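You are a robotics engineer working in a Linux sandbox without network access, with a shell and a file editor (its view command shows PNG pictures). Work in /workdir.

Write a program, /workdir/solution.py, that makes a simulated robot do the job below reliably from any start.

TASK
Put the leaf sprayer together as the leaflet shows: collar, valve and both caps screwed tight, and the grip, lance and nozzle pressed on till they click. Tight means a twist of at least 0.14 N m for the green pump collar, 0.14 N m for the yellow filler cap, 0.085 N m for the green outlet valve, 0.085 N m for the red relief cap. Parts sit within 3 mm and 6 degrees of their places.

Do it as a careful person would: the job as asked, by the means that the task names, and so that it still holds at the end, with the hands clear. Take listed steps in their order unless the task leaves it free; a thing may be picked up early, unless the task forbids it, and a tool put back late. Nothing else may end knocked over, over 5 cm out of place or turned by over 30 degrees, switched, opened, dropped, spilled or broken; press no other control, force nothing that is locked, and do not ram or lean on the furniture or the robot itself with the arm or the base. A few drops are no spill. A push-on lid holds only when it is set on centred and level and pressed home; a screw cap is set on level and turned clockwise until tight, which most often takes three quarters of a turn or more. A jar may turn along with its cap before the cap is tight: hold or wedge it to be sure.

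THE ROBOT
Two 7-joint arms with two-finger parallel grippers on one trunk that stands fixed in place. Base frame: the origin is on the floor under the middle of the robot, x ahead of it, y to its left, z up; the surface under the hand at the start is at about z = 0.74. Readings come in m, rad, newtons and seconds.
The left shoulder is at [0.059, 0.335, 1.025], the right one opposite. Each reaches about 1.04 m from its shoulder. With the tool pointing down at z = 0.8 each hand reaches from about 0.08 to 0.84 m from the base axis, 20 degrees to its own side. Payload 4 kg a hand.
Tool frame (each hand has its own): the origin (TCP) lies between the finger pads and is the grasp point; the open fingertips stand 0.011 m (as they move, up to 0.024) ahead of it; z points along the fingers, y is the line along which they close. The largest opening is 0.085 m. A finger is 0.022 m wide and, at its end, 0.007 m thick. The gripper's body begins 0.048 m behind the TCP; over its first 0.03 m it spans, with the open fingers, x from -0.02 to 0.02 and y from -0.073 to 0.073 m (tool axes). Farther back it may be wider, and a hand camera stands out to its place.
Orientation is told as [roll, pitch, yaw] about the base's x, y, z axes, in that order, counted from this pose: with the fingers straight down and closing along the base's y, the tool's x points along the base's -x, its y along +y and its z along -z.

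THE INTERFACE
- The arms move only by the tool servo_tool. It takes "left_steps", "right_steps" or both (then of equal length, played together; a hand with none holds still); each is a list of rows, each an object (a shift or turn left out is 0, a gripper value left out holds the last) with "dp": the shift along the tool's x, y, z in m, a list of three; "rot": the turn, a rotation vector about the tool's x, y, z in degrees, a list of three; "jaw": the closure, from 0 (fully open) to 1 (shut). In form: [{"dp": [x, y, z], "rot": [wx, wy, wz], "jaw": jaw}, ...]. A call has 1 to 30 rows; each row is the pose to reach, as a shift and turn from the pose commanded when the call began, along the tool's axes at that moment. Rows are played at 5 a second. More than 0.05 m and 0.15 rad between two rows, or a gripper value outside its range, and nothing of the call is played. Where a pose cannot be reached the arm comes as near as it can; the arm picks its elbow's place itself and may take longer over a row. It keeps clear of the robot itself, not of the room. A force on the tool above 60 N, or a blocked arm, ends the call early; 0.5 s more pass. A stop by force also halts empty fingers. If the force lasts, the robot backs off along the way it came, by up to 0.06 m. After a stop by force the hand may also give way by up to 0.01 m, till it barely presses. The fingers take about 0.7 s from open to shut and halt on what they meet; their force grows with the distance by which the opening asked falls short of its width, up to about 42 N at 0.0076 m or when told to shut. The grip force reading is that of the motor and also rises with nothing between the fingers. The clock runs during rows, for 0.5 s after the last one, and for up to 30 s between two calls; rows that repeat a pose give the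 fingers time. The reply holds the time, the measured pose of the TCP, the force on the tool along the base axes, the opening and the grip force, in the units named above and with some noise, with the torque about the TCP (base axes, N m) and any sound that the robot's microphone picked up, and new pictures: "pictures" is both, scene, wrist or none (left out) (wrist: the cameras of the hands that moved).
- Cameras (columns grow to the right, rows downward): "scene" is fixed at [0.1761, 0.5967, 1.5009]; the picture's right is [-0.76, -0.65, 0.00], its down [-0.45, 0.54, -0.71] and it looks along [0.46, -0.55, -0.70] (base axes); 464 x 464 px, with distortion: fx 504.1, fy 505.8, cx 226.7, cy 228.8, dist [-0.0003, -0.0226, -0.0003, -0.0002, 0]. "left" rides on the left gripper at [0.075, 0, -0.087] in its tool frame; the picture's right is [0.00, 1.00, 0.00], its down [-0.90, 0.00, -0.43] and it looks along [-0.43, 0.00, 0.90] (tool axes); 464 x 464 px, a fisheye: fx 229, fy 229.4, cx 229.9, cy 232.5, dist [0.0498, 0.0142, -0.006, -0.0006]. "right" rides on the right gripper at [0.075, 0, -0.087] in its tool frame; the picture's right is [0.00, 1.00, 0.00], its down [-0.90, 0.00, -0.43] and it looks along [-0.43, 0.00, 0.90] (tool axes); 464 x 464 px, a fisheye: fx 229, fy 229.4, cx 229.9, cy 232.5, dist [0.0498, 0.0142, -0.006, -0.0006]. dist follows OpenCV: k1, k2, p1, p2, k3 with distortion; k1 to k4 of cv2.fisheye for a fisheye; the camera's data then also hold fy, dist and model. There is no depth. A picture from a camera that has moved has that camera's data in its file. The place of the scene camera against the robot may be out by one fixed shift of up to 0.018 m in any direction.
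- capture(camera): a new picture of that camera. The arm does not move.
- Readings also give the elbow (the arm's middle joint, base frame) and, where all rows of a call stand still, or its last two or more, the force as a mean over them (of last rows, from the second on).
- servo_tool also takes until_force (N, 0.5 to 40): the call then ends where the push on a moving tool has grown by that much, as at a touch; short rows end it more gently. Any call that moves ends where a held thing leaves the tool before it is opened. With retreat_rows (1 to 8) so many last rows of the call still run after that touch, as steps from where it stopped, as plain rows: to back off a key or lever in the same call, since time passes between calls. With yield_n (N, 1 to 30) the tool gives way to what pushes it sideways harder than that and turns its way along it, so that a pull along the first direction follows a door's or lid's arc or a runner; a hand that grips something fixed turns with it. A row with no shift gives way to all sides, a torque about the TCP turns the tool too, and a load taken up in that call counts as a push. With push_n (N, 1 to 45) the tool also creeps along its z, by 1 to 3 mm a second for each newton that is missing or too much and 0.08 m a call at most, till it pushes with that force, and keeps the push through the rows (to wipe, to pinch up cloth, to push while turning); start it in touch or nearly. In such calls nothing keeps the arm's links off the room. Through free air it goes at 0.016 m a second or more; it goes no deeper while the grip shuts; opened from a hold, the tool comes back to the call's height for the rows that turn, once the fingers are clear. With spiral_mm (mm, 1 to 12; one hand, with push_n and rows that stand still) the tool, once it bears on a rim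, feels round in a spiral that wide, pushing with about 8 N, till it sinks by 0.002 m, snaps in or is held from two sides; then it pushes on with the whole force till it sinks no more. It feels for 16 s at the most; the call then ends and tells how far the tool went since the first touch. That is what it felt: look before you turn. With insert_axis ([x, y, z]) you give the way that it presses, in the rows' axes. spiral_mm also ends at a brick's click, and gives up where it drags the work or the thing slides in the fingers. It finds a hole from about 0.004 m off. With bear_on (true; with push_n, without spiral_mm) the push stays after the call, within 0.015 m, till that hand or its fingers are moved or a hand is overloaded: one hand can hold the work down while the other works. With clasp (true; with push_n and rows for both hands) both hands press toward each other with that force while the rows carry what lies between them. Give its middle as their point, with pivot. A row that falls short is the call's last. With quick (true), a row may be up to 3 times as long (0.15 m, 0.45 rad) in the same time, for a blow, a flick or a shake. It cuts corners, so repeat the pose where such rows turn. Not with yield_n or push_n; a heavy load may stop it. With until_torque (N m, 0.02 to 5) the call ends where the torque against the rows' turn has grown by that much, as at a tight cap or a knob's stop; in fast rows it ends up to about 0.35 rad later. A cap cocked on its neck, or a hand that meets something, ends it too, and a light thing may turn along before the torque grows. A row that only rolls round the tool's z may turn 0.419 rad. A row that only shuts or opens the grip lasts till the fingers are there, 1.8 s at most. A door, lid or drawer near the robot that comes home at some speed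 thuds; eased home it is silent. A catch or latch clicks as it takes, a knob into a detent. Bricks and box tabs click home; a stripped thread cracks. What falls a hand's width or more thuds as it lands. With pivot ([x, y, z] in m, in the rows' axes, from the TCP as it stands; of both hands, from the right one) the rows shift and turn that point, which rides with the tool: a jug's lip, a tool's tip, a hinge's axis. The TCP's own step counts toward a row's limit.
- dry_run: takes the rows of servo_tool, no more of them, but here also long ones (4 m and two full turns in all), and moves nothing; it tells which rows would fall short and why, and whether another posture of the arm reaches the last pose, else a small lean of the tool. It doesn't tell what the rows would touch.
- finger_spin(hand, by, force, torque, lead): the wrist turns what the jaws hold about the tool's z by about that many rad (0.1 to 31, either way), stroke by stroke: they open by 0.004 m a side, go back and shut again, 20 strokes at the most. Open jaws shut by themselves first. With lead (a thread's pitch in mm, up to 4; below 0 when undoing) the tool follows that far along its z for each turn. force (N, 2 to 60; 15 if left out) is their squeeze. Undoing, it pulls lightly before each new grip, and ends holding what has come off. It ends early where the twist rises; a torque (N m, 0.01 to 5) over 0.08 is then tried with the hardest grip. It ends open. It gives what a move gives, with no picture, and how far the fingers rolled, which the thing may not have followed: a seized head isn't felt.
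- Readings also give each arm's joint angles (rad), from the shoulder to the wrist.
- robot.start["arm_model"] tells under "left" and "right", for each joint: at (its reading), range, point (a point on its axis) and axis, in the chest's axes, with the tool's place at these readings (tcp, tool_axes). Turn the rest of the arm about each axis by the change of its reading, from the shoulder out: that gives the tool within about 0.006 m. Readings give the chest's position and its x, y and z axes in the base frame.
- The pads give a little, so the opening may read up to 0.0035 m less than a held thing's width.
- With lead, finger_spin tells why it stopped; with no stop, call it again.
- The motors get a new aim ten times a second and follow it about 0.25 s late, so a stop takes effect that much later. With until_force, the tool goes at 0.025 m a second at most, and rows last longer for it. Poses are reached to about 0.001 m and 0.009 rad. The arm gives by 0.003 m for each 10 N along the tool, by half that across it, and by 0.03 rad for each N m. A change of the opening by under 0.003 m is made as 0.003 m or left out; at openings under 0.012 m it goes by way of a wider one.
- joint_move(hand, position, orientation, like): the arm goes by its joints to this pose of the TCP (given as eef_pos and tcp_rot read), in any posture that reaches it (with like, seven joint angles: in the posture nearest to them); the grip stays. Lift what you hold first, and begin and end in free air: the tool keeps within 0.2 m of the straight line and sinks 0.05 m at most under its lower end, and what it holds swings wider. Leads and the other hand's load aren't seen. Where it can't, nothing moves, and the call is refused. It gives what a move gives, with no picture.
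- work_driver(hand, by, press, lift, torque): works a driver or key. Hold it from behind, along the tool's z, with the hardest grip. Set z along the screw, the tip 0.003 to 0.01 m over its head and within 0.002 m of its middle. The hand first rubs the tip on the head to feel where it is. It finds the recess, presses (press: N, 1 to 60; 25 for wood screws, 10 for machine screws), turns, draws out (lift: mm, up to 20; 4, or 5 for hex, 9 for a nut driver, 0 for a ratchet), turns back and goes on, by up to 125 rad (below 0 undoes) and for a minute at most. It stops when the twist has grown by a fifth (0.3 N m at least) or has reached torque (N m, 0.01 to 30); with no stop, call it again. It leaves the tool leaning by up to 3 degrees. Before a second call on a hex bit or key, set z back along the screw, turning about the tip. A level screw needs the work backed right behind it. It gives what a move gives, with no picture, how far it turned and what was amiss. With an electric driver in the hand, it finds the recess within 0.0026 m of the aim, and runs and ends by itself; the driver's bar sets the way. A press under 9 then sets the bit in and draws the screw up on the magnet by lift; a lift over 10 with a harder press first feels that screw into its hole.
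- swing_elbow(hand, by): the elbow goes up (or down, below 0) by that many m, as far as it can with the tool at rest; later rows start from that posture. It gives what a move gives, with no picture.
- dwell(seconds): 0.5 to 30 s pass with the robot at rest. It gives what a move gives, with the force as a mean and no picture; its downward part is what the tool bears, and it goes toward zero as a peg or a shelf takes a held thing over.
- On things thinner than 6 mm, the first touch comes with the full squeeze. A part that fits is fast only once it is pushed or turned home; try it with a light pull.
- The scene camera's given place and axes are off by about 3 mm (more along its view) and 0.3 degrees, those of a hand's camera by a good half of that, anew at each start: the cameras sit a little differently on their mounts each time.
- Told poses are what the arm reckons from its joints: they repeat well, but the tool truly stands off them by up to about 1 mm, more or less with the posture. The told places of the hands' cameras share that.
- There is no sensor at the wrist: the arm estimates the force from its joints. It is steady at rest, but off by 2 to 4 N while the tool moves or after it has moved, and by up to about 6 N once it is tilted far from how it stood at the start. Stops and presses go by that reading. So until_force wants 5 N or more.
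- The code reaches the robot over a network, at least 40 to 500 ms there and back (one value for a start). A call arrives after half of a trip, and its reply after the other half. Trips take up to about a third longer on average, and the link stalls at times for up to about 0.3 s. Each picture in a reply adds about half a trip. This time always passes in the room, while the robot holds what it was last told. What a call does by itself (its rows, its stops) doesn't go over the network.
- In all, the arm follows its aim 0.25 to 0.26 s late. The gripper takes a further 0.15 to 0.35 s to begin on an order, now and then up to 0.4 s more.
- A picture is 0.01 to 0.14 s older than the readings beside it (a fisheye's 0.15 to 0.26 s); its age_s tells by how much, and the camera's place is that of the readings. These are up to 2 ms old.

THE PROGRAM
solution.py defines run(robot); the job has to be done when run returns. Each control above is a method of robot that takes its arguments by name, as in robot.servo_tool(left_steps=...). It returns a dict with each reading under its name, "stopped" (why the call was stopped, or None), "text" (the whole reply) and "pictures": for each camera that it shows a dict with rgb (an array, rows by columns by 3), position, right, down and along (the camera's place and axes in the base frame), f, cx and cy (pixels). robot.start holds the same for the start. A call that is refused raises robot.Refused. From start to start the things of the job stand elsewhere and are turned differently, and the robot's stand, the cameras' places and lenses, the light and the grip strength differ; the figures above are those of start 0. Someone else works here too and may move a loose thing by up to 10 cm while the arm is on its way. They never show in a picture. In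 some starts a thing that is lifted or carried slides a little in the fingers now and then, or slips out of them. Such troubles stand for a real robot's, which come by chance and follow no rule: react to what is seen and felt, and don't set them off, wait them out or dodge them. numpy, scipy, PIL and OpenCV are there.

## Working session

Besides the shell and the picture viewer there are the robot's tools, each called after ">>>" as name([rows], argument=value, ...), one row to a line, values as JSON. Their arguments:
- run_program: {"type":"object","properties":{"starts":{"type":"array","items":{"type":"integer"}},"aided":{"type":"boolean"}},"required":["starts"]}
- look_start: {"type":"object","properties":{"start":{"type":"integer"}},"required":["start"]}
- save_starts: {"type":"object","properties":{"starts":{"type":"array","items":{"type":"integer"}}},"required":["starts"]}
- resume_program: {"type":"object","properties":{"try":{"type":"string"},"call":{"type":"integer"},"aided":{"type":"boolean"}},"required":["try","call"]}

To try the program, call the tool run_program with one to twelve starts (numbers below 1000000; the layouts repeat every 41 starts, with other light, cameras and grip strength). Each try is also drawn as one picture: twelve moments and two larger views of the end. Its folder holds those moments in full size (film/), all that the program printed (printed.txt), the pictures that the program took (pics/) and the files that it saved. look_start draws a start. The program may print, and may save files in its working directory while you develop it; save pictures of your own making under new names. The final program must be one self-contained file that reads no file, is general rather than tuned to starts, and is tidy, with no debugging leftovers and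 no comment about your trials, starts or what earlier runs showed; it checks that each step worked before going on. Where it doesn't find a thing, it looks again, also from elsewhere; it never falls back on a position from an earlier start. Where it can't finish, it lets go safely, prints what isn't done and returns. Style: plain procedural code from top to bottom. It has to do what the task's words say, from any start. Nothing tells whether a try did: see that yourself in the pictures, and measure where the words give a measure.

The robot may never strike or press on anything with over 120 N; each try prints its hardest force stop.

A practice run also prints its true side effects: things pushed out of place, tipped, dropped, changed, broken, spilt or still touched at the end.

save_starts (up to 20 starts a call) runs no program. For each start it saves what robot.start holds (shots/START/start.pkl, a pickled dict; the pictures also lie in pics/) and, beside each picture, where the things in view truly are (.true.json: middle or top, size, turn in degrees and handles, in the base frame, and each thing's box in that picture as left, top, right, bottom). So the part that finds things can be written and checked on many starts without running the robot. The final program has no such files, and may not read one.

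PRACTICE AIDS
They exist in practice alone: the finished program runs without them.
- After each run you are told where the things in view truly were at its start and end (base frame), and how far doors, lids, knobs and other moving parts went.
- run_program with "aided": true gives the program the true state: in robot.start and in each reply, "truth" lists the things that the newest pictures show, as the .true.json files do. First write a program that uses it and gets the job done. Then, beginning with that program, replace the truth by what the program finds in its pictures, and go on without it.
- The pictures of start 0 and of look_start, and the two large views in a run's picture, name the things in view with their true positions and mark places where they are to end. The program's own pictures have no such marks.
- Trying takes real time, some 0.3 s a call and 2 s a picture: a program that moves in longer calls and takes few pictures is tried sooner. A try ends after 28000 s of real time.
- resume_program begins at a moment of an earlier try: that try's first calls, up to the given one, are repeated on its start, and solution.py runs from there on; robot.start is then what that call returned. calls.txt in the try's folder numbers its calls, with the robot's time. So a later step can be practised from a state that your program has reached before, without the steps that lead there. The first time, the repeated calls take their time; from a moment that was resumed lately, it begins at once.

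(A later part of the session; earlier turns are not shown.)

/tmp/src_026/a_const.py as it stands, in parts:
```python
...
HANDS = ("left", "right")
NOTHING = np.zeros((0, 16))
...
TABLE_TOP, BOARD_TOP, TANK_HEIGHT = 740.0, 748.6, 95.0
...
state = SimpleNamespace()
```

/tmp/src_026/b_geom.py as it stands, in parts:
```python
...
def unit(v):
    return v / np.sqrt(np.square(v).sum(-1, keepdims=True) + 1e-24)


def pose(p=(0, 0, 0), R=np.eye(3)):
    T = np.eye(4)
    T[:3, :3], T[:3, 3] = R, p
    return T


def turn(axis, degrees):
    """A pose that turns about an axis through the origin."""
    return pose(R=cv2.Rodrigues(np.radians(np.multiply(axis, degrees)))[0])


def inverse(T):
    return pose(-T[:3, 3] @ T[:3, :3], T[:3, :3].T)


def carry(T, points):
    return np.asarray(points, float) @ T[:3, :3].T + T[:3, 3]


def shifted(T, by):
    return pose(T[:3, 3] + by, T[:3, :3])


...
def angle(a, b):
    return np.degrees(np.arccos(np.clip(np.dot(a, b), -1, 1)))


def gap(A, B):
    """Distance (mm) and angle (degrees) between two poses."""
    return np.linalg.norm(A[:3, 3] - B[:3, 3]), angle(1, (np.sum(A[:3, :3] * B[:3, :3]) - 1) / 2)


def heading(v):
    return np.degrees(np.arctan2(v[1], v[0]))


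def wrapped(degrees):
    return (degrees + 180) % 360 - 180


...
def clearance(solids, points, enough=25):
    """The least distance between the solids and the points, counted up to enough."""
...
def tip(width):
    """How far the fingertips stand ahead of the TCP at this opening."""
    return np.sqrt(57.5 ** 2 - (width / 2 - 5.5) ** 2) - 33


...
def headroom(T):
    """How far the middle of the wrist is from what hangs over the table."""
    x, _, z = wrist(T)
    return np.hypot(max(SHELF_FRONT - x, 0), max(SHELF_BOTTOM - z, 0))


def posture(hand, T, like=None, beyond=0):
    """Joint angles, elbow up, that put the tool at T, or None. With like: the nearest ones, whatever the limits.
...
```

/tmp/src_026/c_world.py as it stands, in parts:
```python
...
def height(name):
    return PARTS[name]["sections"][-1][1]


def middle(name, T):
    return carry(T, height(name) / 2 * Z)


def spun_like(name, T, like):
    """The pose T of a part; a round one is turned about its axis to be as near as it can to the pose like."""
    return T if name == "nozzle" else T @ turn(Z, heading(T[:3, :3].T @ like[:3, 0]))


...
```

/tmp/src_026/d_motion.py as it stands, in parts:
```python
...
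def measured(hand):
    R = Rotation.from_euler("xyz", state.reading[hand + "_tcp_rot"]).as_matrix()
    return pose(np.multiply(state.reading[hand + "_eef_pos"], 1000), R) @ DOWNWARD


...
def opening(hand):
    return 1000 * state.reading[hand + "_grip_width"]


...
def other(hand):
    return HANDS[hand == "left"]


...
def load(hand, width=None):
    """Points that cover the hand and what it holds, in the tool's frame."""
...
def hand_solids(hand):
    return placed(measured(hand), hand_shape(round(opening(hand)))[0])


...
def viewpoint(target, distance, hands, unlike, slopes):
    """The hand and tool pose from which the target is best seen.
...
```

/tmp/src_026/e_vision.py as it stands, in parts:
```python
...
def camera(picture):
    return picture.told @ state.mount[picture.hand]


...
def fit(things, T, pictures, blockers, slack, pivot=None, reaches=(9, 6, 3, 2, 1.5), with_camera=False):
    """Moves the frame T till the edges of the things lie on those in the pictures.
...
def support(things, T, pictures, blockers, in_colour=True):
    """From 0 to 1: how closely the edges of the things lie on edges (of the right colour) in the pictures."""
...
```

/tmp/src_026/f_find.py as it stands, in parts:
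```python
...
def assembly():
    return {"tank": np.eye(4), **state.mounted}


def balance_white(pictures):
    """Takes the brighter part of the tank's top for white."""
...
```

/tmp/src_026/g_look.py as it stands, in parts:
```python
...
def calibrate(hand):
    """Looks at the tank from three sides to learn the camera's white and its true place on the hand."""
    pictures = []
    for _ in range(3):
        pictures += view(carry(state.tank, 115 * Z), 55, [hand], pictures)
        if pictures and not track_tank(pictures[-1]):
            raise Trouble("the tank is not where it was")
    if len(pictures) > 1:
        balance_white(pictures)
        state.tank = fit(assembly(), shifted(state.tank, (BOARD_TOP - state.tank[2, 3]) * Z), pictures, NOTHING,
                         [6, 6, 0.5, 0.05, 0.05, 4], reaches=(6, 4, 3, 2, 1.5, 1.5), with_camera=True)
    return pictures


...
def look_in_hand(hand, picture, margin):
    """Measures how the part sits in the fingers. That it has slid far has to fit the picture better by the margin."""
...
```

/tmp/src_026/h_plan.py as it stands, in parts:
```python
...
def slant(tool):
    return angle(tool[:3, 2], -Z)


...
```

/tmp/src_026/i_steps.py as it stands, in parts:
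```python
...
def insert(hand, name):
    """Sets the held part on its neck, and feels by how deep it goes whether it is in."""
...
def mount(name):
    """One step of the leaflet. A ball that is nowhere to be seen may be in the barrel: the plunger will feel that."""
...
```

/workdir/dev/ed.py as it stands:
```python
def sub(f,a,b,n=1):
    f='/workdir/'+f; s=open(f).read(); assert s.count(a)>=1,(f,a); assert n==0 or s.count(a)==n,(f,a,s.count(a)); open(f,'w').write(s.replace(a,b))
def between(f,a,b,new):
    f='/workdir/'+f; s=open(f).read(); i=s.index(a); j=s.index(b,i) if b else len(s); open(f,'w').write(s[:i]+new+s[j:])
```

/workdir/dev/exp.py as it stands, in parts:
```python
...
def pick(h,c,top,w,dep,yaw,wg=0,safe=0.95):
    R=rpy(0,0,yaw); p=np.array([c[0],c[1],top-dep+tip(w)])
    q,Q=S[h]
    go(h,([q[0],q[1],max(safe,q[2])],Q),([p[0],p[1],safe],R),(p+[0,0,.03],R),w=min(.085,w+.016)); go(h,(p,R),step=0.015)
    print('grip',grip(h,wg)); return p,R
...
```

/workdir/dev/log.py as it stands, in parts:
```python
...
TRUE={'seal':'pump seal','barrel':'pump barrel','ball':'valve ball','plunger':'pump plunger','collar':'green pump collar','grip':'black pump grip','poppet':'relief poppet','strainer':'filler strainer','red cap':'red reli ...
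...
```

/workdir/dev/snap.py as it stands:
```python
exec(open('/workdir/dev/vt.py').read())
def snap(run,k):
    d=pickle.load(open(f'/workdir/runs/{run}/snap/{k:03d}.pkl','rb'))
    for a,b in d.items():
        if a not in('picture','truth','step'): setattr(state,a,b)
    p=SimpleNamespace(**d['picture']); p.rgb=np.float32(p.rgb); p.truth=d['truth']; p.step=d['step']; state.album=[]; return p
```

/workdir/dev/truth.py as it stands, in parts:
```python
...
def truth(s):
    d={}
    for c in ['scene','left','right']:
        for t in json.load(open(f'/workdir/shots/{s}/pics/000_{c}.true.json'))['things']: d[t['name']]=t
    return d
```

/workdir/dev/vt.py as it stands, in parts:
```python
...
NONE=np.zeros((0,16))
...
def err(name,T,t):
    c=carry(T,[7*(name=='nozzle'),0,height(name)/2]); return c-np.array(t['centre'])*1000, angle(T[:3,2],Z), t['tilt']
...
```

View /tmp/m.png

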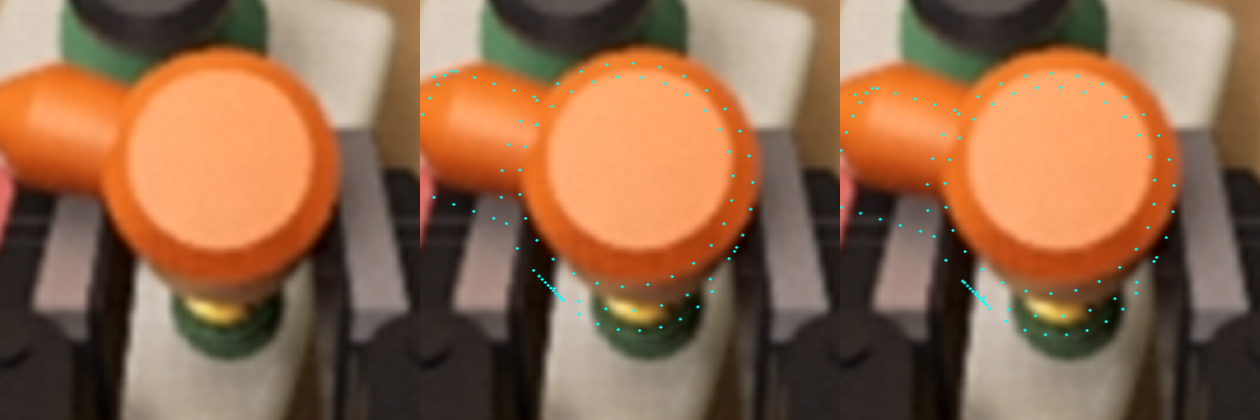

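```bash
cd /workdir; export OMP_NUM_THREADS=1; cat > /tmp/z.py <<'E'
import sys,glob; sys.path.insert(0,'/workdir/dev')
exec(open('/workdir/dev/snap.py').read()); from mont import mont
run=sys.argv[1]; hand=sys.argv[2]
for f in sorted(glob.glob(f'/workdir/runs/{run}/snap/[0-9]*.pkl')):
    k=int(f[-7:-4]); p=snap(run,k)
    if p.hand!=hand or 'sprayer tank' not in p.truth or state.tank is None: continue
    t=p.truth['sprayer tank']; yaw=t['yaw']+90 if abs(wrapped(t['yaw']+90-heading(state.tank[:3,0])))>1 else heading(state.tank[:3,0])
    K=pose([t['centre'][0]*1000,t['centre'][1]*1000,BOARD_TOP])@turn(Z,yaw)@pose((0,25.5,0))
    th=assembly(); state.mount={h:np.eye(4) for h in HANDS}
    T=fit(th,K,[p],NONE,[5,5,5,.05,.05,2],reaches=(10,6,3,2,1.5)); s=support(th,T,[p],NONE)
    if s<.6: continue
    C=camera(p); c=carry(K,95*Z); d=carry(inverse(C),carry(T,95*Z))-carry(inverse(C),c)
    print(k,p.step,'sup %.2f'%s,'tank in cam',carry(inverse(C),c).round(),'seen-true',d.round(1),'slant %.0f'%angle(C[:3,2],-Z))
E
python /tmp/z.py 026_start70 right | awk 'NR<12 || NR%3==0'
```

```text
3  sup 0.91 tank in cam [ -1. -20. 168.] seen-true [-1.6  2.3  2.9] slant 25
4  sup 0.88 tank in cam [ -2. -18. 170.] seen-true [-3.   0.6  2. ] slant 25
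5  sup 0.91 tank in cam [  4. -21. 168.] seen-true [-3.   1.   3.2] slant 32
6  sup 0.92 tank in cam [127.  42. 223.] seen-true [-3.1  1.3  3. ] slant 34
9  sup 0.86 tank in cam [-130.   69.  253.] seen-true [-3.1  1.4  3.4] slant 25
59 strainer sup 0.71 tank in cam [ 29.  24. 226.] seen-true [-2.3 -0.   3.7] slant 30
60 strainer sup 0.68 tank in cam [ 15.  17. 237.] seen-true [-2.2 -0.1  3.3] slant 29
61 strainer sup 0.72 tank in cam [ 14. -31. 219.] seen-true [-2.6  0.4  4.3] slant 29
93 yellow cap sup 0.63 tank in cam [ 41. -38. 168.] seen-true [-1.4  1.8  3.2] slant 25
94 yellow cap sup 0.75 tank in cam [ 42. -42. 170.] seen-true [-1.6  2.1  3.5] slant 25
95 yellow cap sup 0.80 tank in cam [ 57.  14. 189.] seen-true [-2.8  2.1  3.9] slant 25
96 yellow cap sup 0.66 tank in cam [ -1. -40. 118.] seen-true [-1.3  1.2  4.1] slant 26
99 yellow cap sup 0.74 tank in cam [ 56.  32. 151.] seen-true [-2.2  2.6  3.8] slant 26
102 yellow cap sup 0.61 tank in cam [ 30.  62. 163.] seen-true [-2.2  0.7  4.8] slant 26
105 yellow cap sup 0.75 tank in cam [ 43. -22. 122.] seen-true [-2.   2.1  3.5] slant 26
108 yellow cap sup 0.73 tank in cam [ 34. -29. 118.] seen-true [-1.7  1.9  3.5] slant 25
111 yellow cap sup 0.69 tank in cam [ 27. -33. 115.] seen-true [-2.   2.   3.8] slant 25
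115 dip tube sup 0.87 tank in cam [155. 129. 196.] seen-true [-1.4  2.1  5. ] slant 26
151 nozzle sup 0.60 tank in cam [-44. 156. 353.] seen-true [-0.9  0.1  1.4] slant 70
```

```bash
cd /workdir; export OMP_NUM_THREADS=1 OPENBLAS_NUM_THREADS=1; cat > /tmp/cal.py <<'E'
import sys,glob,re; sys.path.insert(0,'/workdir/dev')
exec(open('/workdir/dev/snap.py').read())
out={}
for run in sys.argv[2:]:
    run=run.split('/')[-1]; lines=open(f'/workdir/runs/{run}/log.txt').read().split('\n'); pics=[]; cal={}; held={h:[] for h in HANDS}
    for l in lines:
        m=re.search(r'picture (\d+)',l)
        if m: pics.append(int(m[1]))
        if re.search(r'\d  calibrate',l): cal[HANDS[1-len(cal)%2]]=pics[-3:]
        if 'look_in_hand' in l:
            p=snap(run,pics[-1]); n,H=state.held[p.hand]; t=p.truth.get(TRUE[n])
            if not t or n in('ball','plunger','dip tube','lance','barrel','filter'): continue
            T=measured(p.hand)@H
            if abs(angle(T[:3,2],Z)-t['tilt'])>2: continue
            T=shifted(T,np.array(t['centre'])*1000-carry(T,[7*(n=='nozzle'),0,height(n)/2])); state.mount={h:np.eye(4) for h in HANDS}
            U=fit({n:np.eye(4)},T,[p],NONE,[3,3,3,.05,.05,.05],reaches=(9,6,3,2,1.5))
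            if support({n:np.eye(4)},U,[p],NONE)>.45:
                C=inverse(camera(p)); held[p.hand].append((carry(C,middle(n,T)),carry(C,middle(n,U))))
    for h in HANDS:
        P=[snap(run,k) for k in cal[h]]
        if any(p.hand!=h for p in P) or len(held[h])<2: continue
        K=state.tank.copy(); white={a:b.copy() for a,b in state.white.items()}; balance_white(P); res={}
        for name,sl in (('old',[6,6,.5,.05,.05,4]),('tight',[6,6,.05,.05,.05,4]),('tight2',[6,6,.03,.01,.01,4])):
            state.mount={h:np.eye(4) for h in HANDS}
            T=fit(assembly(),shifted(K,(BOARD_TOP-K[2,3])*Z),P,NONE,sl,reaches=(6,4,3,2,1.5,1.5),with_camera=True); M=state.mount[h]
            e=[]
            for a,b in held[h]:
                a=carry(inverse(M),a); e.append((b[:2]/b[2]-a[:2]/a[2])*a[2])
            res[name]=(T[2,3]-BOARD_TOP,M[:3,3],np.median(e,0))
        out[run,h]=res; print(run,h[0],len(held[h]),*['| %s dz %.1f m %s e %s'%(k,v[0],v[1].round(1),v[2].round(1)) for k,v in res.items()],flush=True)
pickle.dump(out,open(sys.argv[1],'wb'))
E
(python /tmp/cal.py /tmp/c0.pkl runs/020* runs/022* > /tmp/c0.txt 2>&1 &); python /tmp/cal.py /tmp/c1.pkl runs/025* runs/026* > /tmp/c1.txt 2>&1; sleep 25; tail -22 /tmp/c1.txt; python - <<'E'
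import pickle,numpy as np
d={**pickle.load(open('/tmp/c0.pkl','rb')),**pickle.load(open('/tmp/c1.pkl','rb'))}
for k in('old','tight','tight2'):
    e=np.array([v[k][2] for v in d.values()]); dz=np.array([v[k][0] for v in d.values()]); print(k,len(e),'mean',e.mean(0).round(2),'std',e.std(0).round(2),'max',abs(e).max(0).round(1),'dz',dz.mean().round(2),dz.std().round(2),abs(dz).max().round(1))
E
```

```text
025_start67 l 3 | old dz -0.0 m [2.  1.1 0.1] e [ 0.2 -0.9] | tight dz -0.0 m [2.  1.1 0.1] e [ 0.2 -0.8] | tight2 dz -0.0 m [2.  1.1 0.1] e [ 0.2 -0.8]
025_start67 r 5 | old dz -0.2 m [-1.2  0.  -2.4] e [ 0.8 -1. ] | tight dz -0.0 m [-1.2  0.1 -2.5] e [ 0.8 -0.9] | tight2 dz -0.0 m [-1.2  0.1 -2.5] e [ 0.8 -0.9]
026_start55 l 3 | old dz -0.4 m [ 0.8 -0.2 -1.2] e [ 0.3 -0.2] | tight dz -0.0 m [ 0.8 -0.  -1.6] e [0.3 0. ] | tight2 dz -0.0 m [ 0.9 -0.  -1.6] e [0.3 0. ]
026_start55 r 5 | old dz 0.1 m [-0.4  0.3  0.7] e [ 0.1 -0.5] | tight dz 0.0 m [-0.4  0.2  0.7] e [ 0.1 -0.5] | tight2 dz 0.0 m [-0.5  0.2  0.7] e [ 0.1 -0.5]
026_start62 l 4 | old dz 0.1 m [0.8 2.1 2.8] e [ 0.4 -1.1] | tight dz 0.0 m [0.8 2.1 2.9] e [ 0.4 -1.2] | tight2 dz 0.0 m [0.8 2.1 2.9] e [ 0.4 -1.2]
026_start62 r 4 | old dz 0.2 m [-0.8 -0.   3.7] e [ 0.1 -0.5] | tight dz 0.0 m [-0.8 -0.1  3.9] e [ 0.1 -0.6] | tight2 dz 0.0 m [-0.8 -0.1  3.9] e [ 0.1 -0.6]
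026_start70 l 7 | old dz -0.1 m [ 1.2  0.2 -1.2] e [-0.4  0.4] | tight dz -0.0 m [ 1.2  0.2 -1.3] e [-0.4  0.5] | tight2 dz -0.0 m [ 1.2  0.2 -1.3] e [-0.4  0.5]
026_start70 r 5 | old dz -3.3 m [ 2.3 -2.9  0.1] e [ 1.  -2.9] | tight dz -0.0 m [ 1.9 -1.4 -2.7] e [ 0.7 -0.7] | tight2 dz -0.0 m [ 1.9 -1.4 -2.7] e [ 0.7 -0.7]
026_start71 l 4 | old dz 0.1 m [-0.9  1.3  1.5] e [0.  0.2] | tight dz 0.0 m [-0.9  1.3  1.5] e [0.  0.1] | tight2 dz 0.0 m [-0.9  1.3  1.5] e [0.  0.1]
026_start71 r 5 | old dz 0.2 m [-1.6  2.8  3.7] e [0.3 0.5] | tight dz 0.0 m [-1.6  2.7  3.9] e [0.3 0.4] | tight2 dz 0.0 m [-1.6  2.7  3.9] e [0.3 0.4]
026_start74 l 3 | old dz 0.1 m [ 0.5  1.5 -2.4] e [0.9 0.5] | tight dz 0.0 m [ 0.5  1.4 -2.2] e [0.9 0.4] | tight2 dz 0.0 m [ 0.5  1.4 -2.2] e [0.9 0.4]
026_start74 r 6 | old dz -0.0 m [-0.4  0.8 -0.1] e [0.6 0. ] | tight dz -0.0 m [-0.4  0.8 -0.2] e [0.6 0. ] | tight2 dz -0.0 m [-0.4  0.8 -0.2] e [0.6 0. ]
026_start75 l 4 | old dz -0.6 m [ 1.1  0.3 -1. ] e [ 0.2 -0.4] | tight dz -0.0 m [ 1.1  0.6 -1.5] e [ 0.3 -0.1] | tight2 dz -0.0 m [ 1.1  0.6 -1.5] e [ 0.3 -0.1]
026_start75 r 5 | old dz -0.0 m [-0.3  0.7  0.1] e [-0.2 -1.2] | tight dz -0.0 m [-0.3  0.7  0.1] e [-0.2 -1.2] | tight2 dz -0.0 m [-0.3  0.7  0.1] e [-0.2 -1.2]
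026_start76 l 4 | old dz -0.1 m [-0.5  1.8 -0.5] e [-0.9  0.5] | tight dz -0.0 m [-0.5  1.9 -0.6] e [-0.9  0.6] | tight2 dz -0.0 m [-0.5  1.9 -0.6] e [-0.9  0.6]
026_start76 r 4 | old dz 0.2 m [ 0.9 -0.8  1.8] e [0.2 0.2] | tight dz 0.0 m [ 0.9 -0.9  1.9] e [0.2 0.1] | tight2 dz 0.0 m [ 0.9 -0.9  1.9] e [0.2 0.1]
026_start79 l 4 | old dz -0.6 m [ 1.3  2.9 -0.1] e [ 0.6 -0.1] | tight dz -0.0 m [ 1.3  3.3 -0.6] e [0.7 0.3] | tight2 dz -0.0 m [ 1.3  3.3 -0.6] e [0.7 0.3]
026_start79 r 5 | old dz 1.3 m [0.6 0.2 2.1] e [ 0.8 -0.7] | tight dz 0.0 m [ 0.6 -0.4  3.1] e [ 0.8 -1.5] | tight2 dz 0.0 m [ 0.6 -0.4  3.1] e [ 0.8 -1.5]
026_start80 l 4 | old dz -0.1 m [-0.7  2.8 -0.4] e [0.8 0.1] | tight dz -0.0 m [-0.7  2.9 -0.5] e [0.8 0.2] | tight2 dz -0.0 m [-0.7  2.9 -0.5] e [0.8 0.2]
026_start80 r 7 | old dz 0.1 m [1.1 0.7 1.2] e [-0.3  1. ] | tight dz 0.0 m [1.1 0.7 1.2] e [-0.3  0.9] | tight2 dz 0.0 m [1.1 0.7 1.2] e [-0.3  0.9]
026_start84 l 5 | old dz 0.1 m [-1.  -1.2  0.5] e [-0.5 -0.7] | tight dz 0.0 m [-1.  -1.2  0.6] e [-0.5 -0.8] | tight2 dz 0.0 m [-1.  -1.2  0.6] e [-0.5 -0.8]
026_start84 r 4 | old dz 0.3 m [ 0.4 -1.   3.2] e [ 0.5 -0.5] | tight dz 0.0 m [ 0.4 -1.1  3.4] e [ 0.5 -0.7] | tight2 dz 0.0 m [ 0.3 -1.1  3.4] e [ 0.5 -0.7]
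old 83 mean [ 0.08 -0.4 ] std [0.56 0.64] max [1.6 2.9] dz -0.08 0.47 3.3
tight 83 mean [ 0.08 -0.35] std [0.56 0.59] max [1.6 2.1] dz -0.0 0.0 0.0
tight2 83 mean [ 0.08 -0.35] std [0.56 0.59] max [1.7 2.1] dz -0.0 0.0 0.0
```

```bash
cd /workdir; python - <<'E'
import sys; sys.path.insert(0,'dev')
from ed import *
sub('src/g_look.py','[6, 6, 0.5, 0.05, 0.05, 4], reaches=(6, 4','[6, 6, 0.05, 0.05, 0.05, 4], reaches=(6, 4')
E
export OMP_NUM_THREADS=1 OPENBLAS_NUM_THREADS=1; cat > /tmp/lih.py <<'E'
import sys,glob,re; sys.path.insert(0,'/workdir/dev')
exec(open('/workdir/dev/snap.py').read())
out=[]
for run in sys.argv[2:]:
    run=run.split('/')[-1]; k=0; last=None
    for l in open(f'/workdir/runs/{run}/log.txt'):
        m=re.search(r'picture (\d+)',l)
        if m: k=int(m[1])
        if 'look_in_hand' not in l: continue
        picture=snap(run,k); hand=picture.hand; name,H=state.held[hand]; t=picture.truth.get(TRUE[name])
        if not t: continue
        tool, things, swivel = measured(hand), {name: np.eye(4)}, 0.1 if name == "ball" else 1
        level = unit(np.cross(tool[:3, 1], Z))
        contact = pose(carry(tool, (tip(opening(hand)) - 6) * Z), np.c_[level, tool[:3, 1], np.cross(level, tool[:3, 1])])
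        near = fit(things, tool @ H, [picture], NOTHING, [0.3, 0.5, 1, 0.3 * swivel, 0.3 * swivel, swivel], contact,(3, 2, 1.5))
        mid = fit(things, tool @ H, [picture], NOTHING, [1.5, 1, 1.5, 0.1, 0.1, swivel], contact,(9, 6, 4, 3, 2, 1.5))
        far = fit(things, tool @ H, [picture], NOTHING, [3, 1, 4, swivel, 9 * swivel, 3 * swivel], contact,(16, 12, 9, 6, 4, 3, 2, 1.5))
        away = unit(middle(name, near) - camera(picture)[:3, 3])
        r=[]
        for T in (tool@H,near,mid,far):
            e,a,b=err(name,T,t); r.append((max(support(things, shifted(T, by * away), [picture], NOTHING, False) for by in (0, 2)),e,0 if name=='ball' else a-b,gap(T,tool@H)[1]))
        out.append((run,k,name,slant(inverse(H)),r))
pickle.dump(out,open(sys.argv[1],'wb'))
E
(python /tmp/lih.py /tmp/l0.pkl runs/019* runs/020* runs/021* runs/022* > /tmp/c0.txt 2>&1 &); time python /tmp/lih.py /tmp/l1.pkl runs/023* runs/025* runs/026*; sleep 45; cat /tmp/c0.txt; ls -la /tmp/l?.pkl
```

```text
-rw-r--r-- 1 agent agent 353213 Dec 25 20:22 /tmp/l0.pkl
-rw-r--r-- 1 agent agent 244360 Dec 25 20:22 /tmp/l1.pkl
real	0m21.976s
user	0m21.677s
sys	0m0.116s
```

```bash
cd /workdir; cat > /tmp/lih2.py <<'E'
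import pickle,numpy as np
np.set_printoptions(suppress=True,precision=1,linewidth=200)
d=pickle.load(open('/tmp/l0.pkl','rb'))+pickle.load(open('/tmp/l1.pkl','rb')); print(len(d))
for run,k,name,lean,r in d:
    s=[x[0] for x in r]; bad=[np.linalg.norm(x[1])>3.5 or abs(x[2])>3.5 for x in r]
    old=3 if s[3]>s[1]+.16 else 1
    if old==3 or s[2]>s[1]+.12 or bad[1]:
        print(run[:11],k,name[:6],'l%.0f'%lean,*['| %s%.2f %.1f/%.0f'%('*'*(i==old),x[0],np.linalg.norm(x[1]),x[2]) for i,x in enumerate(r) if i],'rot %.0f'%r[3][3])
E
python /tmp/lih2.py
```

```text
1208
019_start0 18 seal l8 | *0.75 1.4/-4 | 0.74 1.5/-4 | 0.79 1.9/-2 rot 2
019_start0 51 grip l16 | *0.61 2.3/-4 | 0.75 1.4/-4 | 0.71 1.9/-2 rot 2
019_start0 53 poppet l8 | 0.61 1.1/0 | 0.76 1.5/0 | *0.80 2.6/1 rot 1
019_start1 120 dip tu l24 | *0.33 23.4/-26 | 0.38 24.0/-26 | 0.46 16.0/-17 rot 9
019_start10 18 seal l0 | *0.70 0.5/-6 | 0.67 1.2/-6 | 0.72 1.1/-1 rot 5
019_start10 63 red ca l56 | 0.46 2.4/-180 | 0.62 2.2/-180 | *0.66 6.6/-166 rot 14
019_start10 64 red ca l56 | *0.59 1.5/-180 | 0.60 1.3/-180 | 0.55 6.6/-165 rot 15
019_start10 65 red ca l56 | *0.57 2.1/-180 | 0.61 1.7/-180 | 0.61 1.4/-179 rot 1
019_start12 61 grip l34 | *0.67 1.0/-8 | 0.70 1.7/-8 | 0.74 1.3/-7 rot 2
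019_start12 62 grip l34 | *0.71 2.8/-8 | 0.72 2.6/-8 | 0.74 1.5/-7 rot 2
019_start12 63 grip l34 | *0.73 3.7/-7 | 0.75 3.4/-7 | 0.75 2.0/-6 rot 1
019_start12 64 grip l34 | *0.75 3.0/-6 | 0.75 2.2/-6 | 0.75 1.2/-6 rot 0
019_start12 80 red ca l0 | *0.73 4.6/0 | 0.75 3.9/0 | 0.79 2.9/0 rot 1
019_start12 128 dip tu l8 | *0.60 8.2/-8 | 0.57 9.7/-8 | 0.61 6.1/-5 rot 3
019_start12 129 dip tu l8 | *0.43 9.6/-8 | 0.43 10.4/-8 | 0.39 11.2/-3 rot 6
019_start12 130 dip tu l8 | *0.40 10.0/-7 | 0.40 10.5/-7 | 0.40 12.1/3 rot 10
019_start12 140 dip tu l45 | *0.53 2.3/-1 | 0.68 2.8/-1 | 0.37 14.2/14 rot 15
019_start12 143 valve l90 | *0.64 3.5/-5 | 0.64 3.4/-5 | 0.65 3.5/-2 rot 3
019_start18 142 filter l56 | *0.81 2.4/-6 | 0.83 2.4/-6 | 0.87 3.0/-1 rot 5
019_start33 62 poppet l29 | 0.61 3.4/-13 | 0.75 3.3/-13 | *0.84 5.3/-11 rot 2
019_start33 63 poppet l29 | *0.75 2.9/-8 | 0.87 2.8/-8 | 0.88 4.4/-7 rot 1
019_start33 67 poppet l29 | 0.62 3.6/-8 | 0.87 2.7/-8 | *0.89 3.6/-8 rot 1
019_start33 68 poppet l29 | 0.61 3.0/-8 | 0.85 1.9/-8 | *0.88 3.3/-7 rot 1
019_start33 101 yellow l0 | *0.64 1.2/0 | 0.77 1.6/0 | 0.79 2.8/1 rot 1
019_start33 124 valve l68 | *0.57 4.0/-3 | 0.60 2.9/-3 | 0.65 3.5/-1 rot 1
019_start7 118 valve l45 | 0.56 2.8/-2 | 0.62 2.4/-2 | *0.75 8.5/1 rot 3
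020_start13 60 strain l120 | 0.58 0.7/4 | 0.55 0.8/4 | *0.75 0.6/1 rot 3
020_start15 18 seal l4 | *0.83 1.1/-4 | 0.85 2.7/-4 | 0.86 2.1/-2 rot 2
020_start17 142 filter l16 | *0.48 1.0/0 | 0.62 1.0/0 | 0.62 1.0/1 rot 1
020_start2 24 ball l0 | 0.09 2.5/0 | 0.47 1.9/0 | *0.50 1.2/0 rot 0
020_start2 27 plunge l0 | *0.65 5.1/0 | 0.64 4.9/0 | 0.65 5.0/0 rot 0
020_start2 28 plunge l0 | *0.60 5.0/-1 | 0.73 4.4/-1 | 0.67 4.8/1 rot 2
020_start2 29 plunge l0 | *0.59 4.8/-1 | 0.70 4.3/-1 | 0.63 4.6/1 rot 2
020_start2 115 dip tu l56 | *0.75 3.6/-1 | 0.82 2.2/-1 | 0.60 7.4/7 rot 8
020_start2 118 valve l90 | 0.53 2.6/0 | 0.67 2.8/0 | *0.70 2.4/1 rot 1
020_start20 24 ball l34 | *0.66 1.9/0 | 0.82 2.0/0 | 0.82 1.8/0 rot 0
020_start26 59 strain l45 | *0.49 2.2/0 | 0.74 1.9/0 | 0.46 10.5/18 rot 18
020_start3 57 poppet l0 | *0.64 2.4/-1 | 0.77 2.0/-1 | 0.75 2.0/-1 rot 0
020_start3 152 nozzle l45 | 0.59 5.2/-1 | 0.68 4.1/-1 | *0.78 3.9/5 rot 6
020_start3 153 nozzle l39 | *0.79 3.3/-6 | 0.79 3.4/-6 | 0.80 3.0/-6 rot 0
020_start3 154 nozzle l39 | *0.77 3.7/-5 | 0.78 3.4/-5 | 0.80 3.2/-5 rot 0
020_start32 65 poppet l8 | *0.59 1.1/-1 | 0.81 1.0/-1 | 0.65 5.8/17 rot 18
020_start34 18 seal l0 | *0.82 1.0/-4 | 0.83 1.8/-4 | 0.90 2.5/-1 rot 3
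020_start34 68 grip l0 | 0.46 4.2/-1 | 0.68 2.9/-1 | *0.71 1.8/1 rot 2
020_start34 155 nozzle l90 | 0.43 1.3/-1 | 0.60 0.8/-1 | *0.71 1.9/1 rot 2
020_start5 27 plunge l8 | *0.71 5.5/0 | 0.71 5.2/0 | 0.70 6.5/2 rot 2
020_start5 28 plunge l8 | *0.72 4.7/-1 | 0.71 4.8/-1 | 0.71 6.0/0 rot 1
020_start5 29 plunge l8 | *0.73 5.6/0 | 0.73 5.9/0 | 0.72 5.5/1 rot 1
020_start8 59 strain l45 | 0.56 1.0/-2 | 0.70 2.2/-2 | *0.73 4.8/4 rot 6
020_start8 60 strain l39 | *0.66 5.3/-7 | 0.65 5.3/-7 | 0.65 6.1/-5 rot 2
020_start8 61 strain l39 | *0.60 8.1/-19 | 0.60 7.9/-19 | 0.61 8.0/-19 rot 0
020_start8 62 strain l39 | *0.52 12.0/-26 | 0.56 12.0/-26 | 0.61 8.7/-13 rot 13
020_start8 63 strain l52 | *0.67 7.7/-13 | 0.67 7.6/-13 | 0.67 6.5/-11 rot 3
020_start8 143 nozzle l90 | 0.49 2.0/-3 | 0.60 1.5/-3 | *0.66 2.8/-1 rot 2
021_start14 72 strain l45 | 0.38 2.5/-1 | 0.76 2.5/-1 | *0.75 4.0/0 rot 1
021_start14 73 strain l44 | *0.75 4.9/-2 | 0.74 4.9/-2 | 0.74 5.2/-1 rot 0
021_start16 153 nozzle l80 | 0.48 1.6/-4 | 0.51 2.0/-4 | *0.75 3.6/1 rot 5
021_start16 154 nozzle l85 | *0.71 3.8/-1 | 0.72 3.9/-1 | 0.71 4.2/-1 rot 0
021_start21 31 ball l8 | *0.47 1218.2/0 | 0.48 1218.6/0 | 0.60 1219.2/0 rot 0
021_start24 126 valve l56 | 0.43 2.6/-1 | 0.63 3.2/-1 | *0.63 3.4/-0 rot 1
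021_start24 127 valve l55 | *0.60 3.7/-2 | 0.60 3.8/-2 | 0.60 4.2/-2 rot 0
021_start24 156 filter l34 | *0.77 2.7/-4 | 0.84 2.7/-4 | 0.88 3.0/0 rot 4
021_start25 155 filter l120 | 0.62 2.0/16 | 0.66 2.1/16 | *0.79 1.3/11 rot 6
021_start25 156 filter l114 | *0.77 0.8/10 | 0.77 0.8/10 | 0.78 0.8/9 rot 1
021_start27 26 barrel l4 | 0.49 5.4/0 | 0.59 3.6/0 | *0.67 2.5/3 rot 3
021_start28 62 poppet l0 | *0.62 1.6/0 | 0.76 0.6/0 | 0.78 2.5/1 rot 1
021_start4 21 seal l4 | *0.84 0.9/-180 | 0.86 1.3/-180 | 0.86 1.6/-179 rot 1
022_start21 141 filter l68 | *0.69 1.4/-8 | 0.70 1.4/-8 | 0.72 1.7/-7 rot 1
022_start30 32 collar l0 | *0.56 3.5/-1 | 0.61 2.6/-1 | 0.62 2.4/-1 rot 0
022_start30 54 poppet l4 | 0.60 1.8/-1 | 0.72 1.1/-1 | *0.77 2.6/-1 rot 0
022_start30 117 valve l90 | *0.63 4.0/-2 | 0.64 4.1/-2 | 0.69 4.1/4 rot 6
022_start31 18 seal l8 | *0.80 1.6/-5 | 0.81 2.2/-5 | 0.85 1.4/-1 rot 4
022_start31 109 valve l68 | *0.74 3.1/-4 | 0.73 2.9/-4 | 0.73 3.1/-2 rot 2
022_start35 60 strain l45 | *0.47 1.2/-1 | 0.60 2.3/-1 | 0.61 3.6/-1 rot 0
022_start35 136 lance l24 | 0.43 2.1/-2 | 0.62 5.3/-2 | *0.61 3.8/0 rot 2
022_start38 57 grip l135 | *0.49 6.2/-1 | 0.62 7.6/-1 | 0.64 8.5/-1 rot 0
022_start38 62 grip l45 | *0.62 10.7/-180 | 0.58 10.1/-180 | 0.66 12.4/-176 rot 4
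022_start38 69 grip l135 | 0.24 3.9/-0 | 0.54 1.0/0 | *0.56 1.0/-1 rot 1
022_start39 56 poppet l8 | *0.68 1.7/-4 | 0.74 2.6/-4 | 0.80 3.5/-2 rot 2
022_start39 118 valve l68 | *0.70 4.4/-4 | 0.70 3.9/-4 | 0.77 3.5/-2 rot 2
022_start39 134 filter l16 | *0.80 0.2/-4 | 0.81 0.6/-4 | 0.81 1.1/-2 rot 2
022_start40 60 red ca l0 | 0.23 7.3/0 | 0.83 1.8/0 | *0.83 1.9/1 rot 1
022_start40 108 valve l90 | 0.48 2.0/-2 | 0.68 2.6/-2 | *0.70 3.0/2 rot 4
022_start40 109 valve l86 | *0.71 3.5/-2 | 0.71 3.7/-2 | 0.72 3.7/-2 rot 1
023_start35 64 strain l45 | 0.32 1.4/-1 | 0.67 2.8/-1 | *0.67 4.6/1 rot 2
023_start35 65 strain l43 | *0.64 5.2/-2 | 0.64 5.1/-2 | 0.64 5.2/-2 rot 0
023_start35 93 yellow l0 | *0.67 4.3/-1 | 0.70 4.0/-1 | 0.70 4.2/-1 rot 0
023_start35 116 valve l34 | *0.48 3.7/-2 | 0.48 3.6/-2 | 0.50 3.6/0 rot 3
023_start35 143 nozzle l90 | *0.62 2.8/-6 | 0.62 2.4/-6 | 0.68 3.3/-3 rot 3
023_start35 144 nozzle l90 | *0.64 2.6/-6 | 0.63 2.5/-6 | 0.68 3.1/-3 rot 3
023_start35 146 nozzle l90 | *0.58 2.9/-13 | 0.58 2.6/-13 | 0.39 9.5/4 rot 17
023_start35 147 nozzle l90 | *0.61 3.9/-13 | 0.61 3.5/-13 | 0.69 4.4/-4 rot 9
023_start35 148 nozzle l99 | *0.74 4.0/-4 | 0.73 3.7/-4 | 0.74 4.0/-4 rot 1
023_start38 27 plunge l4 | 0.44 12.9/-2 | 0.47 13.3/-2 | *0.65 8.7/0 rot 2
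023_start38 28 plunge l6 | *0.65 9.0/-1 | 0.67 8.6/-1 | 0.69 9.3/0 rot 1
023_start38 57 poppet l0 | 0.37 3.2/0 | 0.63 2.4/0 | *0.65 2.3/4 rot 4
023_start38 112 valve l68 | *0.64 3.6/-2 | 0.65 3.5/-2 | 0.64 3.6/-1 rot 0
023_start42 61 strain l24 | *0.61 5.0/0 | 0.71 3.7/0 | 0.72 3.7/3 rot 3
023_start42 64 red ca l90 | *0.52 2.5/-4 | 0.58 1.5/-4 | 0.48 1.8/-1 rot 3
023_start43 107 valve l90 | *0.60 4.1/-1 | 0.59 4.3/-1 | 0.66 2.4/2 rot 3
023_start43 109 valve l90 | *0.55 4.5/-1 | 0.57 3.8/-1 | 0.63 2.6/2 rot 3
023_start46 24 ball l4 | *0.49 1.8/0 | 0.61 0.8/0 | 0.62 0.7/0 rot 0
023_start46 54 poppet l0 | *0.65 1.4/0 | 0.79 0.7/0 | 0.80 2.4/2 rot 2
023_start46 107 valve l90 | *0.59 3.6/-1 | 0.61 3.2/-1 | 0.66 3.1/2 rot 3
023_start49 64 strain l45 | *0.72 2.5/-5 | 0.78 3.2/-5 | 0.79 4.5/-0 rot 5
023_start49 65 strain l45 | *0.70 3.2/-5 | 0.76 3.7/-5 | 0.78 4.2/1 rot 6
023_start49 66 strain l39 | *0.71 4.4/-7 | 0.71 4.2/-7 | 0.71 4.4/-6 rot 2
023_start49 67 strain l39 | *0.70 6.9/-13 | 0.71 6.9/-13 | 0.71 6.5/-12 rot 1
023_start50 22 barrel l56 | *0.75 3.8/-1 | 0.75 3.3/-1 | 0.46 9.7/6 rot 7
023_start54 68 strain l34 | 0.28 1.8/0 | 0.80 2.6/0 | *0.79 3.2/0 rot 0
023_start54 123 valve l80 | *0.73 3.6/-2 | 0.72 3.8/-2 | 0.72 4.3/-1 rot 0
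025_start45 131 filter l16 | 0.26 1.1/-1 | 0.60 0.8/-1 | *0.53 1.6/5 rot 6
025_start45 132 filter l22 | *0.60 1.0/-7 | 0.61 1.1/-7 | 0.61 1.4/-6 rot 1
025_start48 164 nozzle l68 | *0.53 1.6/-4 | 0.64 2.3/-4 | 0.58 3.7/1 rot 5
025_start52 110 valve l68 | *0.42 3.0/-2 | 0.56 3.8/-2 | 0.56 3.6/-1 rot 1
025_start54 112 valve l80 | *0.70 3.6/-2 | 0.72 3.8/-2 | 0.71 4.1/-1 rot 0
025_start54 136 nozzle l45 | 0.68 3.2/-2 | 0.68 3.3/-2 | *0.85 3.3/2 rot 5
025_start54 137 nozzle l41 | *0.83 3.9/-3 | 0.83 3.9/-3 | 0.84 4.0/-3 rot 0
025_start64 54 poppet l0 | 0.59 2.1/-1 | 0.76 1.4/-1 | *0.78 3.2/-1 rot 0
025_start64 58 strain l8 | *0.71 4.2/0 | 0.71 3.8/0 | 0.73 4.1/1 rot 1
025_start64 59 strain l8 | *0.73 3.6/0 | 0.72 3.7/0 | 0.74 3.5/1 rot 1
025_start64 109 valve l90 | *0.71 4.5/-3 | 0.69 4.4/-3 | 0.71 4.8/-3 rot 0
025_start67 62 strain l120 | *0.52 3.9/3 | 0.50 3.9/3 | 0.57 1.6/2 rot 1
025_start67 65 strain l45 | *0.59 0.6/-1 | 0.77 2.6/-1 | 0.47 8.6/16 rot 17
025_start67 117 valve l68 | *0.65 3.7/-1 | 0.70 3.5/-1 | 0.70 4.2/-0 rot 1
025_start67 133 lance l24 | 0.40 1.3/-2 | 0.60 2.0/-2 | *0.58 2.0/-0 rot 1
025_start67 140 nozzle l56 | *0.42 9.9/-38 | 0.42 4.1/-38 | 0.51 3.9/-31 rot 21
025_start67 141 nozzle l56 | *0.39 9.6/-38 | 0.45 3.9/-38 | 0.48 3.6/-31 rot 21
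026_start62 111 valve l56 | *0.62 4.0/-1 | 0.63 3.7/-1 | 0.62 3.9/-0 rot 1
026_start70 59 strain l56 | 0.40 3.1/-1 | 0.70 4.8/-1 | *0.71 7.3/0 rot 1
026_start70 60 strain l55 | *0.71 7.8/-2 | 0.72 8.0/-2 | 0.80 10.4/2 rot 4
026_start70 92 yellow l0 | 0.27 2.2/0 | 0.74 3.8/0 | *0.78 6.2/1 rot 1
026_start70 93 yellow l1 | *0.78 6.4/-1 | 0.79 6.4/-1 | 0.79 6.6/-1 rot 0
026_start70 117 dip tu l90 | *0.59 4.7/-1 | 0.56 5.1/-1 | 0.47 7.3/2 rot 3
026_start70 125 valve l90 | *0.66 6.4/0 | 0.68 5.6/0 | 0.65 5.0/2 rot 2
026_start70 127 valve l90 | *0.68 6.1/-1 | 0.68 6.0/-1 | 0.66 5.3/0 rot 1
026_start70 152 nozzle l45 | 0.46 3.0/0 | 0.74 3.2/0 | *0.83 6.1/6 rot 6
026_start70 153 nozzle l39 | *0.84 6.2/-5 | 0.84 6.5/-5 | 0.84 7.0/-5 rot 1
026_start74 107 valve l68 | *0.62 3.6/-2 | 0.61 3.5/-2 | 0.70 3.1/0 rot 2
026_start75 141 filter l68 | *0.81 1.2/-4 | 0.82 1.4/-4 | 0.80 1.5/-2 rot 2
026_start76 141 lance l24 | 0.52 2.7/-1 | 0.60 1.7/-1 | *0.77 1.7/1 rot 2
026_start79 108 valve l56 | *0.60 3.9/-2 | 0.62 3.9/-2 | 0.61 3.7/-1 rot 0
026_start80 110 valve l68 | *0.64 4.4/-1 | 0.69 3.3/-1 | 0.68 4.1/-0 rot 1
026_start80 111 valve l68 | *0.64 4.6/-1 | 0.66 3.9/-1 | 0.67 4.3/-0 rot 1
026_start84 109 valve l80 | *0.60 3.6/-1 | 0.59 3.8/-1 | 0.61 3.4/-0 rot 1
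```

```bash
cd /workdir; cat > /tmp/lih3.py <<'E'
import pickle,numpy as np
np.set_printoptions(suppress=True,precision=1,linewidth=200)
d=pickle.load(open('/tmp/l0.pkl','rb'))+pickle.load(open('/tmp/l1.pkl','rb'))
d=[x for x in d if np.linalg.norm(x[4][1][1])<20 and abs(x[4][1][2])<90]
def ev(pick):
    e=[];t=[]
    for run,k,name,lean,r in d:
        x=r[pick([y[0] for y in r])]; e.append(np.hypot(*x[1][:2])); t.append(abs(x[2]))
    e,t=np.array(e),np.array(t); return 'lateral mean %.3f >2.5: %d >4: %d | tilt mean %.3f >3.5: %d'%(e.mean(),(e>2.5).sum(),(e>4).sum(),t.mean(),(t>3.5).sum())
print('prior',ev(lambda s:0)); print('near ',ev(lambda s:1)); print('old  ',ev(lambda s:3 if s[3]>s[1]+.16 else 1))
for m1,m2 in((.16,.16),(.16,.12),(.16,.08),(.1,.16),(.1,.1),(.05,.1),(.25,.16)):
    print(m1,m2,ev(lambda s:3 if s[3]>max(s[1]+.16,s[2]+m2) else 2 if s[2]>s[1]+m1 else 1))
E
python /tmp/lih3.py
```

```text
prior lateral mean 1.185 >2.5: 103 >4: 17 | tilt mean 0.852 >3.5: 51
near  lateral mean 1.178 >2.5: 93 >4: 18 | tilt mean 0.850 >3.5: 51
old   lateral mean 1.186 >2.5: 94 >4: 20 | tilt mean 0.854 >3.5: 54
0.16 0.16 lateral mean 1.180 >2.5: 93 >4: 18 | tilt mean 0.844 >3.5: 49
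0.16 0.12 lateral mean 1.179 >2.5: 92 >4: 18 | tilt mean 0.839 >3.5: 49
0.16 0.08 lateral mean 1.182 >2.5: 92 >4: 19 | tilt mean 0.846 >3.5: 51
0.1 0.16 lateral mean 1.181 >2.5: 93 >4: 18 | tilt mean 0.844 >3.5: 49
0.1 0.1 lateral mean 1.181 >2.5: 92 >4: 18 | tilt mean 0.839 >3.5: 49
0.05 0.1 lateral mean 1.169 >2.5: 90 >4: 17 | tilt mean 0.840 >3.5: 49
0.25 0.16 lateral mean 1.180 >2.5: 93 >4: 18 | tilt mean 0.844 >3.5: 49
```

```bash
cd /workdir; python - <<'E'
import sys; sys.path.insert(0,'dev')
from ed import *
between('src/g_look.py','def look_in_hand','def relocate_tank','''def look_in_hand(hand, picture, margin):
    """Measures how the part sits in the fingers. That it has slid, or also tipped, has to fit better by the margin."""
    name, H = state.held[hand]
    tool, things, swivel = measured(hand), {name: np.eye(4)}, 0.1 if name == "ball" else 1
    level = unit(np.cross(tool[:3, 1], Z))
    contact = pose(carry(tool, (tip(opening(hand)) - 6) * Z), np.c_[level, tool[:3, 1], np.cross(level, tool[:3, 1])])
    away, best = unit(middle(name, tool @ H) - camera(picture)[:3, 3]), -1
    for slack, reaches in (([0.3, 0.5, 1, 0.3 * swivel, 0.3 * swivel, swivel], (3, 2, 1.5)),
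                           ([1.5, 1, 1.5, 0.1, 0.1, swivel], (9, 6, 4, 3, 2, 1.5)),
                           ([3, 1, 4, swivel, 9 * swivel, 3 * swivel], (16, 12, 9, 6, 4, 3, 2, 1.5))):
        T = fit(things, tool @ H, [picture], NOTHING, slack, contact, reaches)
        score = max(support(things, shifted(T, by * away), [picture], NOTHING, False) for by in (0, 2))
        if score > best + margin:
            state.held[hand] = name, spun_like(name, inverse(tool) @ T, H)
        best = max(best, score)


''')
E
export OMP_NUM_THREADS=1; cat > /tmp/z.py <<'E'
import sys,glob; sys.path.insert(0,'/workdir/dev')
exec(open('/workdir/dev/snap.py').read())
for run,k in (('026_start62',148),):
    p=snap(run,k); h=p.hand; look_in_hand(h,p,.16); T=measured(h)@state.held[h][1]; state.at_work=other(h)
    o,V=viewpoint(carry(T,(12,0,26)),70,[other(h)],[],(0,0)); print(carry(inverse(state.tank),V[:3,3]),slant(V),heading(V[:3,1]),clearance(hand_solids(h),carry(V,load(o)),99),posture(o,V),headroom(V))
import re
for f in sorted(glob.glob('/workdir/runs/026*/log.txt')):
    m=re.findall(r'picture (\d+)\n[^\n]*> park \w+\n[^\n]*\n[^\n]*look_at_spout pics',open(f).read())
    for k in m:
        p=snap(f.split('/')[-2],int(k)); print(f[14:25],'clear %.0f'%clearance(hand_solids(other(p.hand)),carry(measured(p.hand),load(p.hand)),99),gap(measured(p.hand),state.aim[p.hand]))
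E
python /tmp/z.py
```

```text
[-19.63  12.41 343.83] 24.000000000000004 -129.34381941053195 50.1320053107952 [ 0.56  0.62  0.    0.93 -0.    1.17  0.14] 79.4474044333961
026_start55 clear 53 (np.float64(0.4230412286151578), np.float64(0.12912272525117402))
026_start62 clear 52 (np.float64(0.7698713111008983), np.float64(0.16450205876919427))
026_start71 clear 38 (np.float64(0.0), np.float64(0.0))
026_start74 clear 50 (np.float64(0.44731280281269153), np.float64(0.2176811057063916))
026_start75 clear 53 (np.float64(0.24770017950025552), np.float64(0.1804809467828127))
026_start79 clear 39 (np.float64(0.6830495061644877), np.float64(0.138705356085538))
026_start80 clear 52 (np.float64(0.47423947017597623), np.float64(0.09766354258060124))
026_start84 clear 50 (np.float64(0.31196604797848143), np.float64(0.1033457619454332))
```

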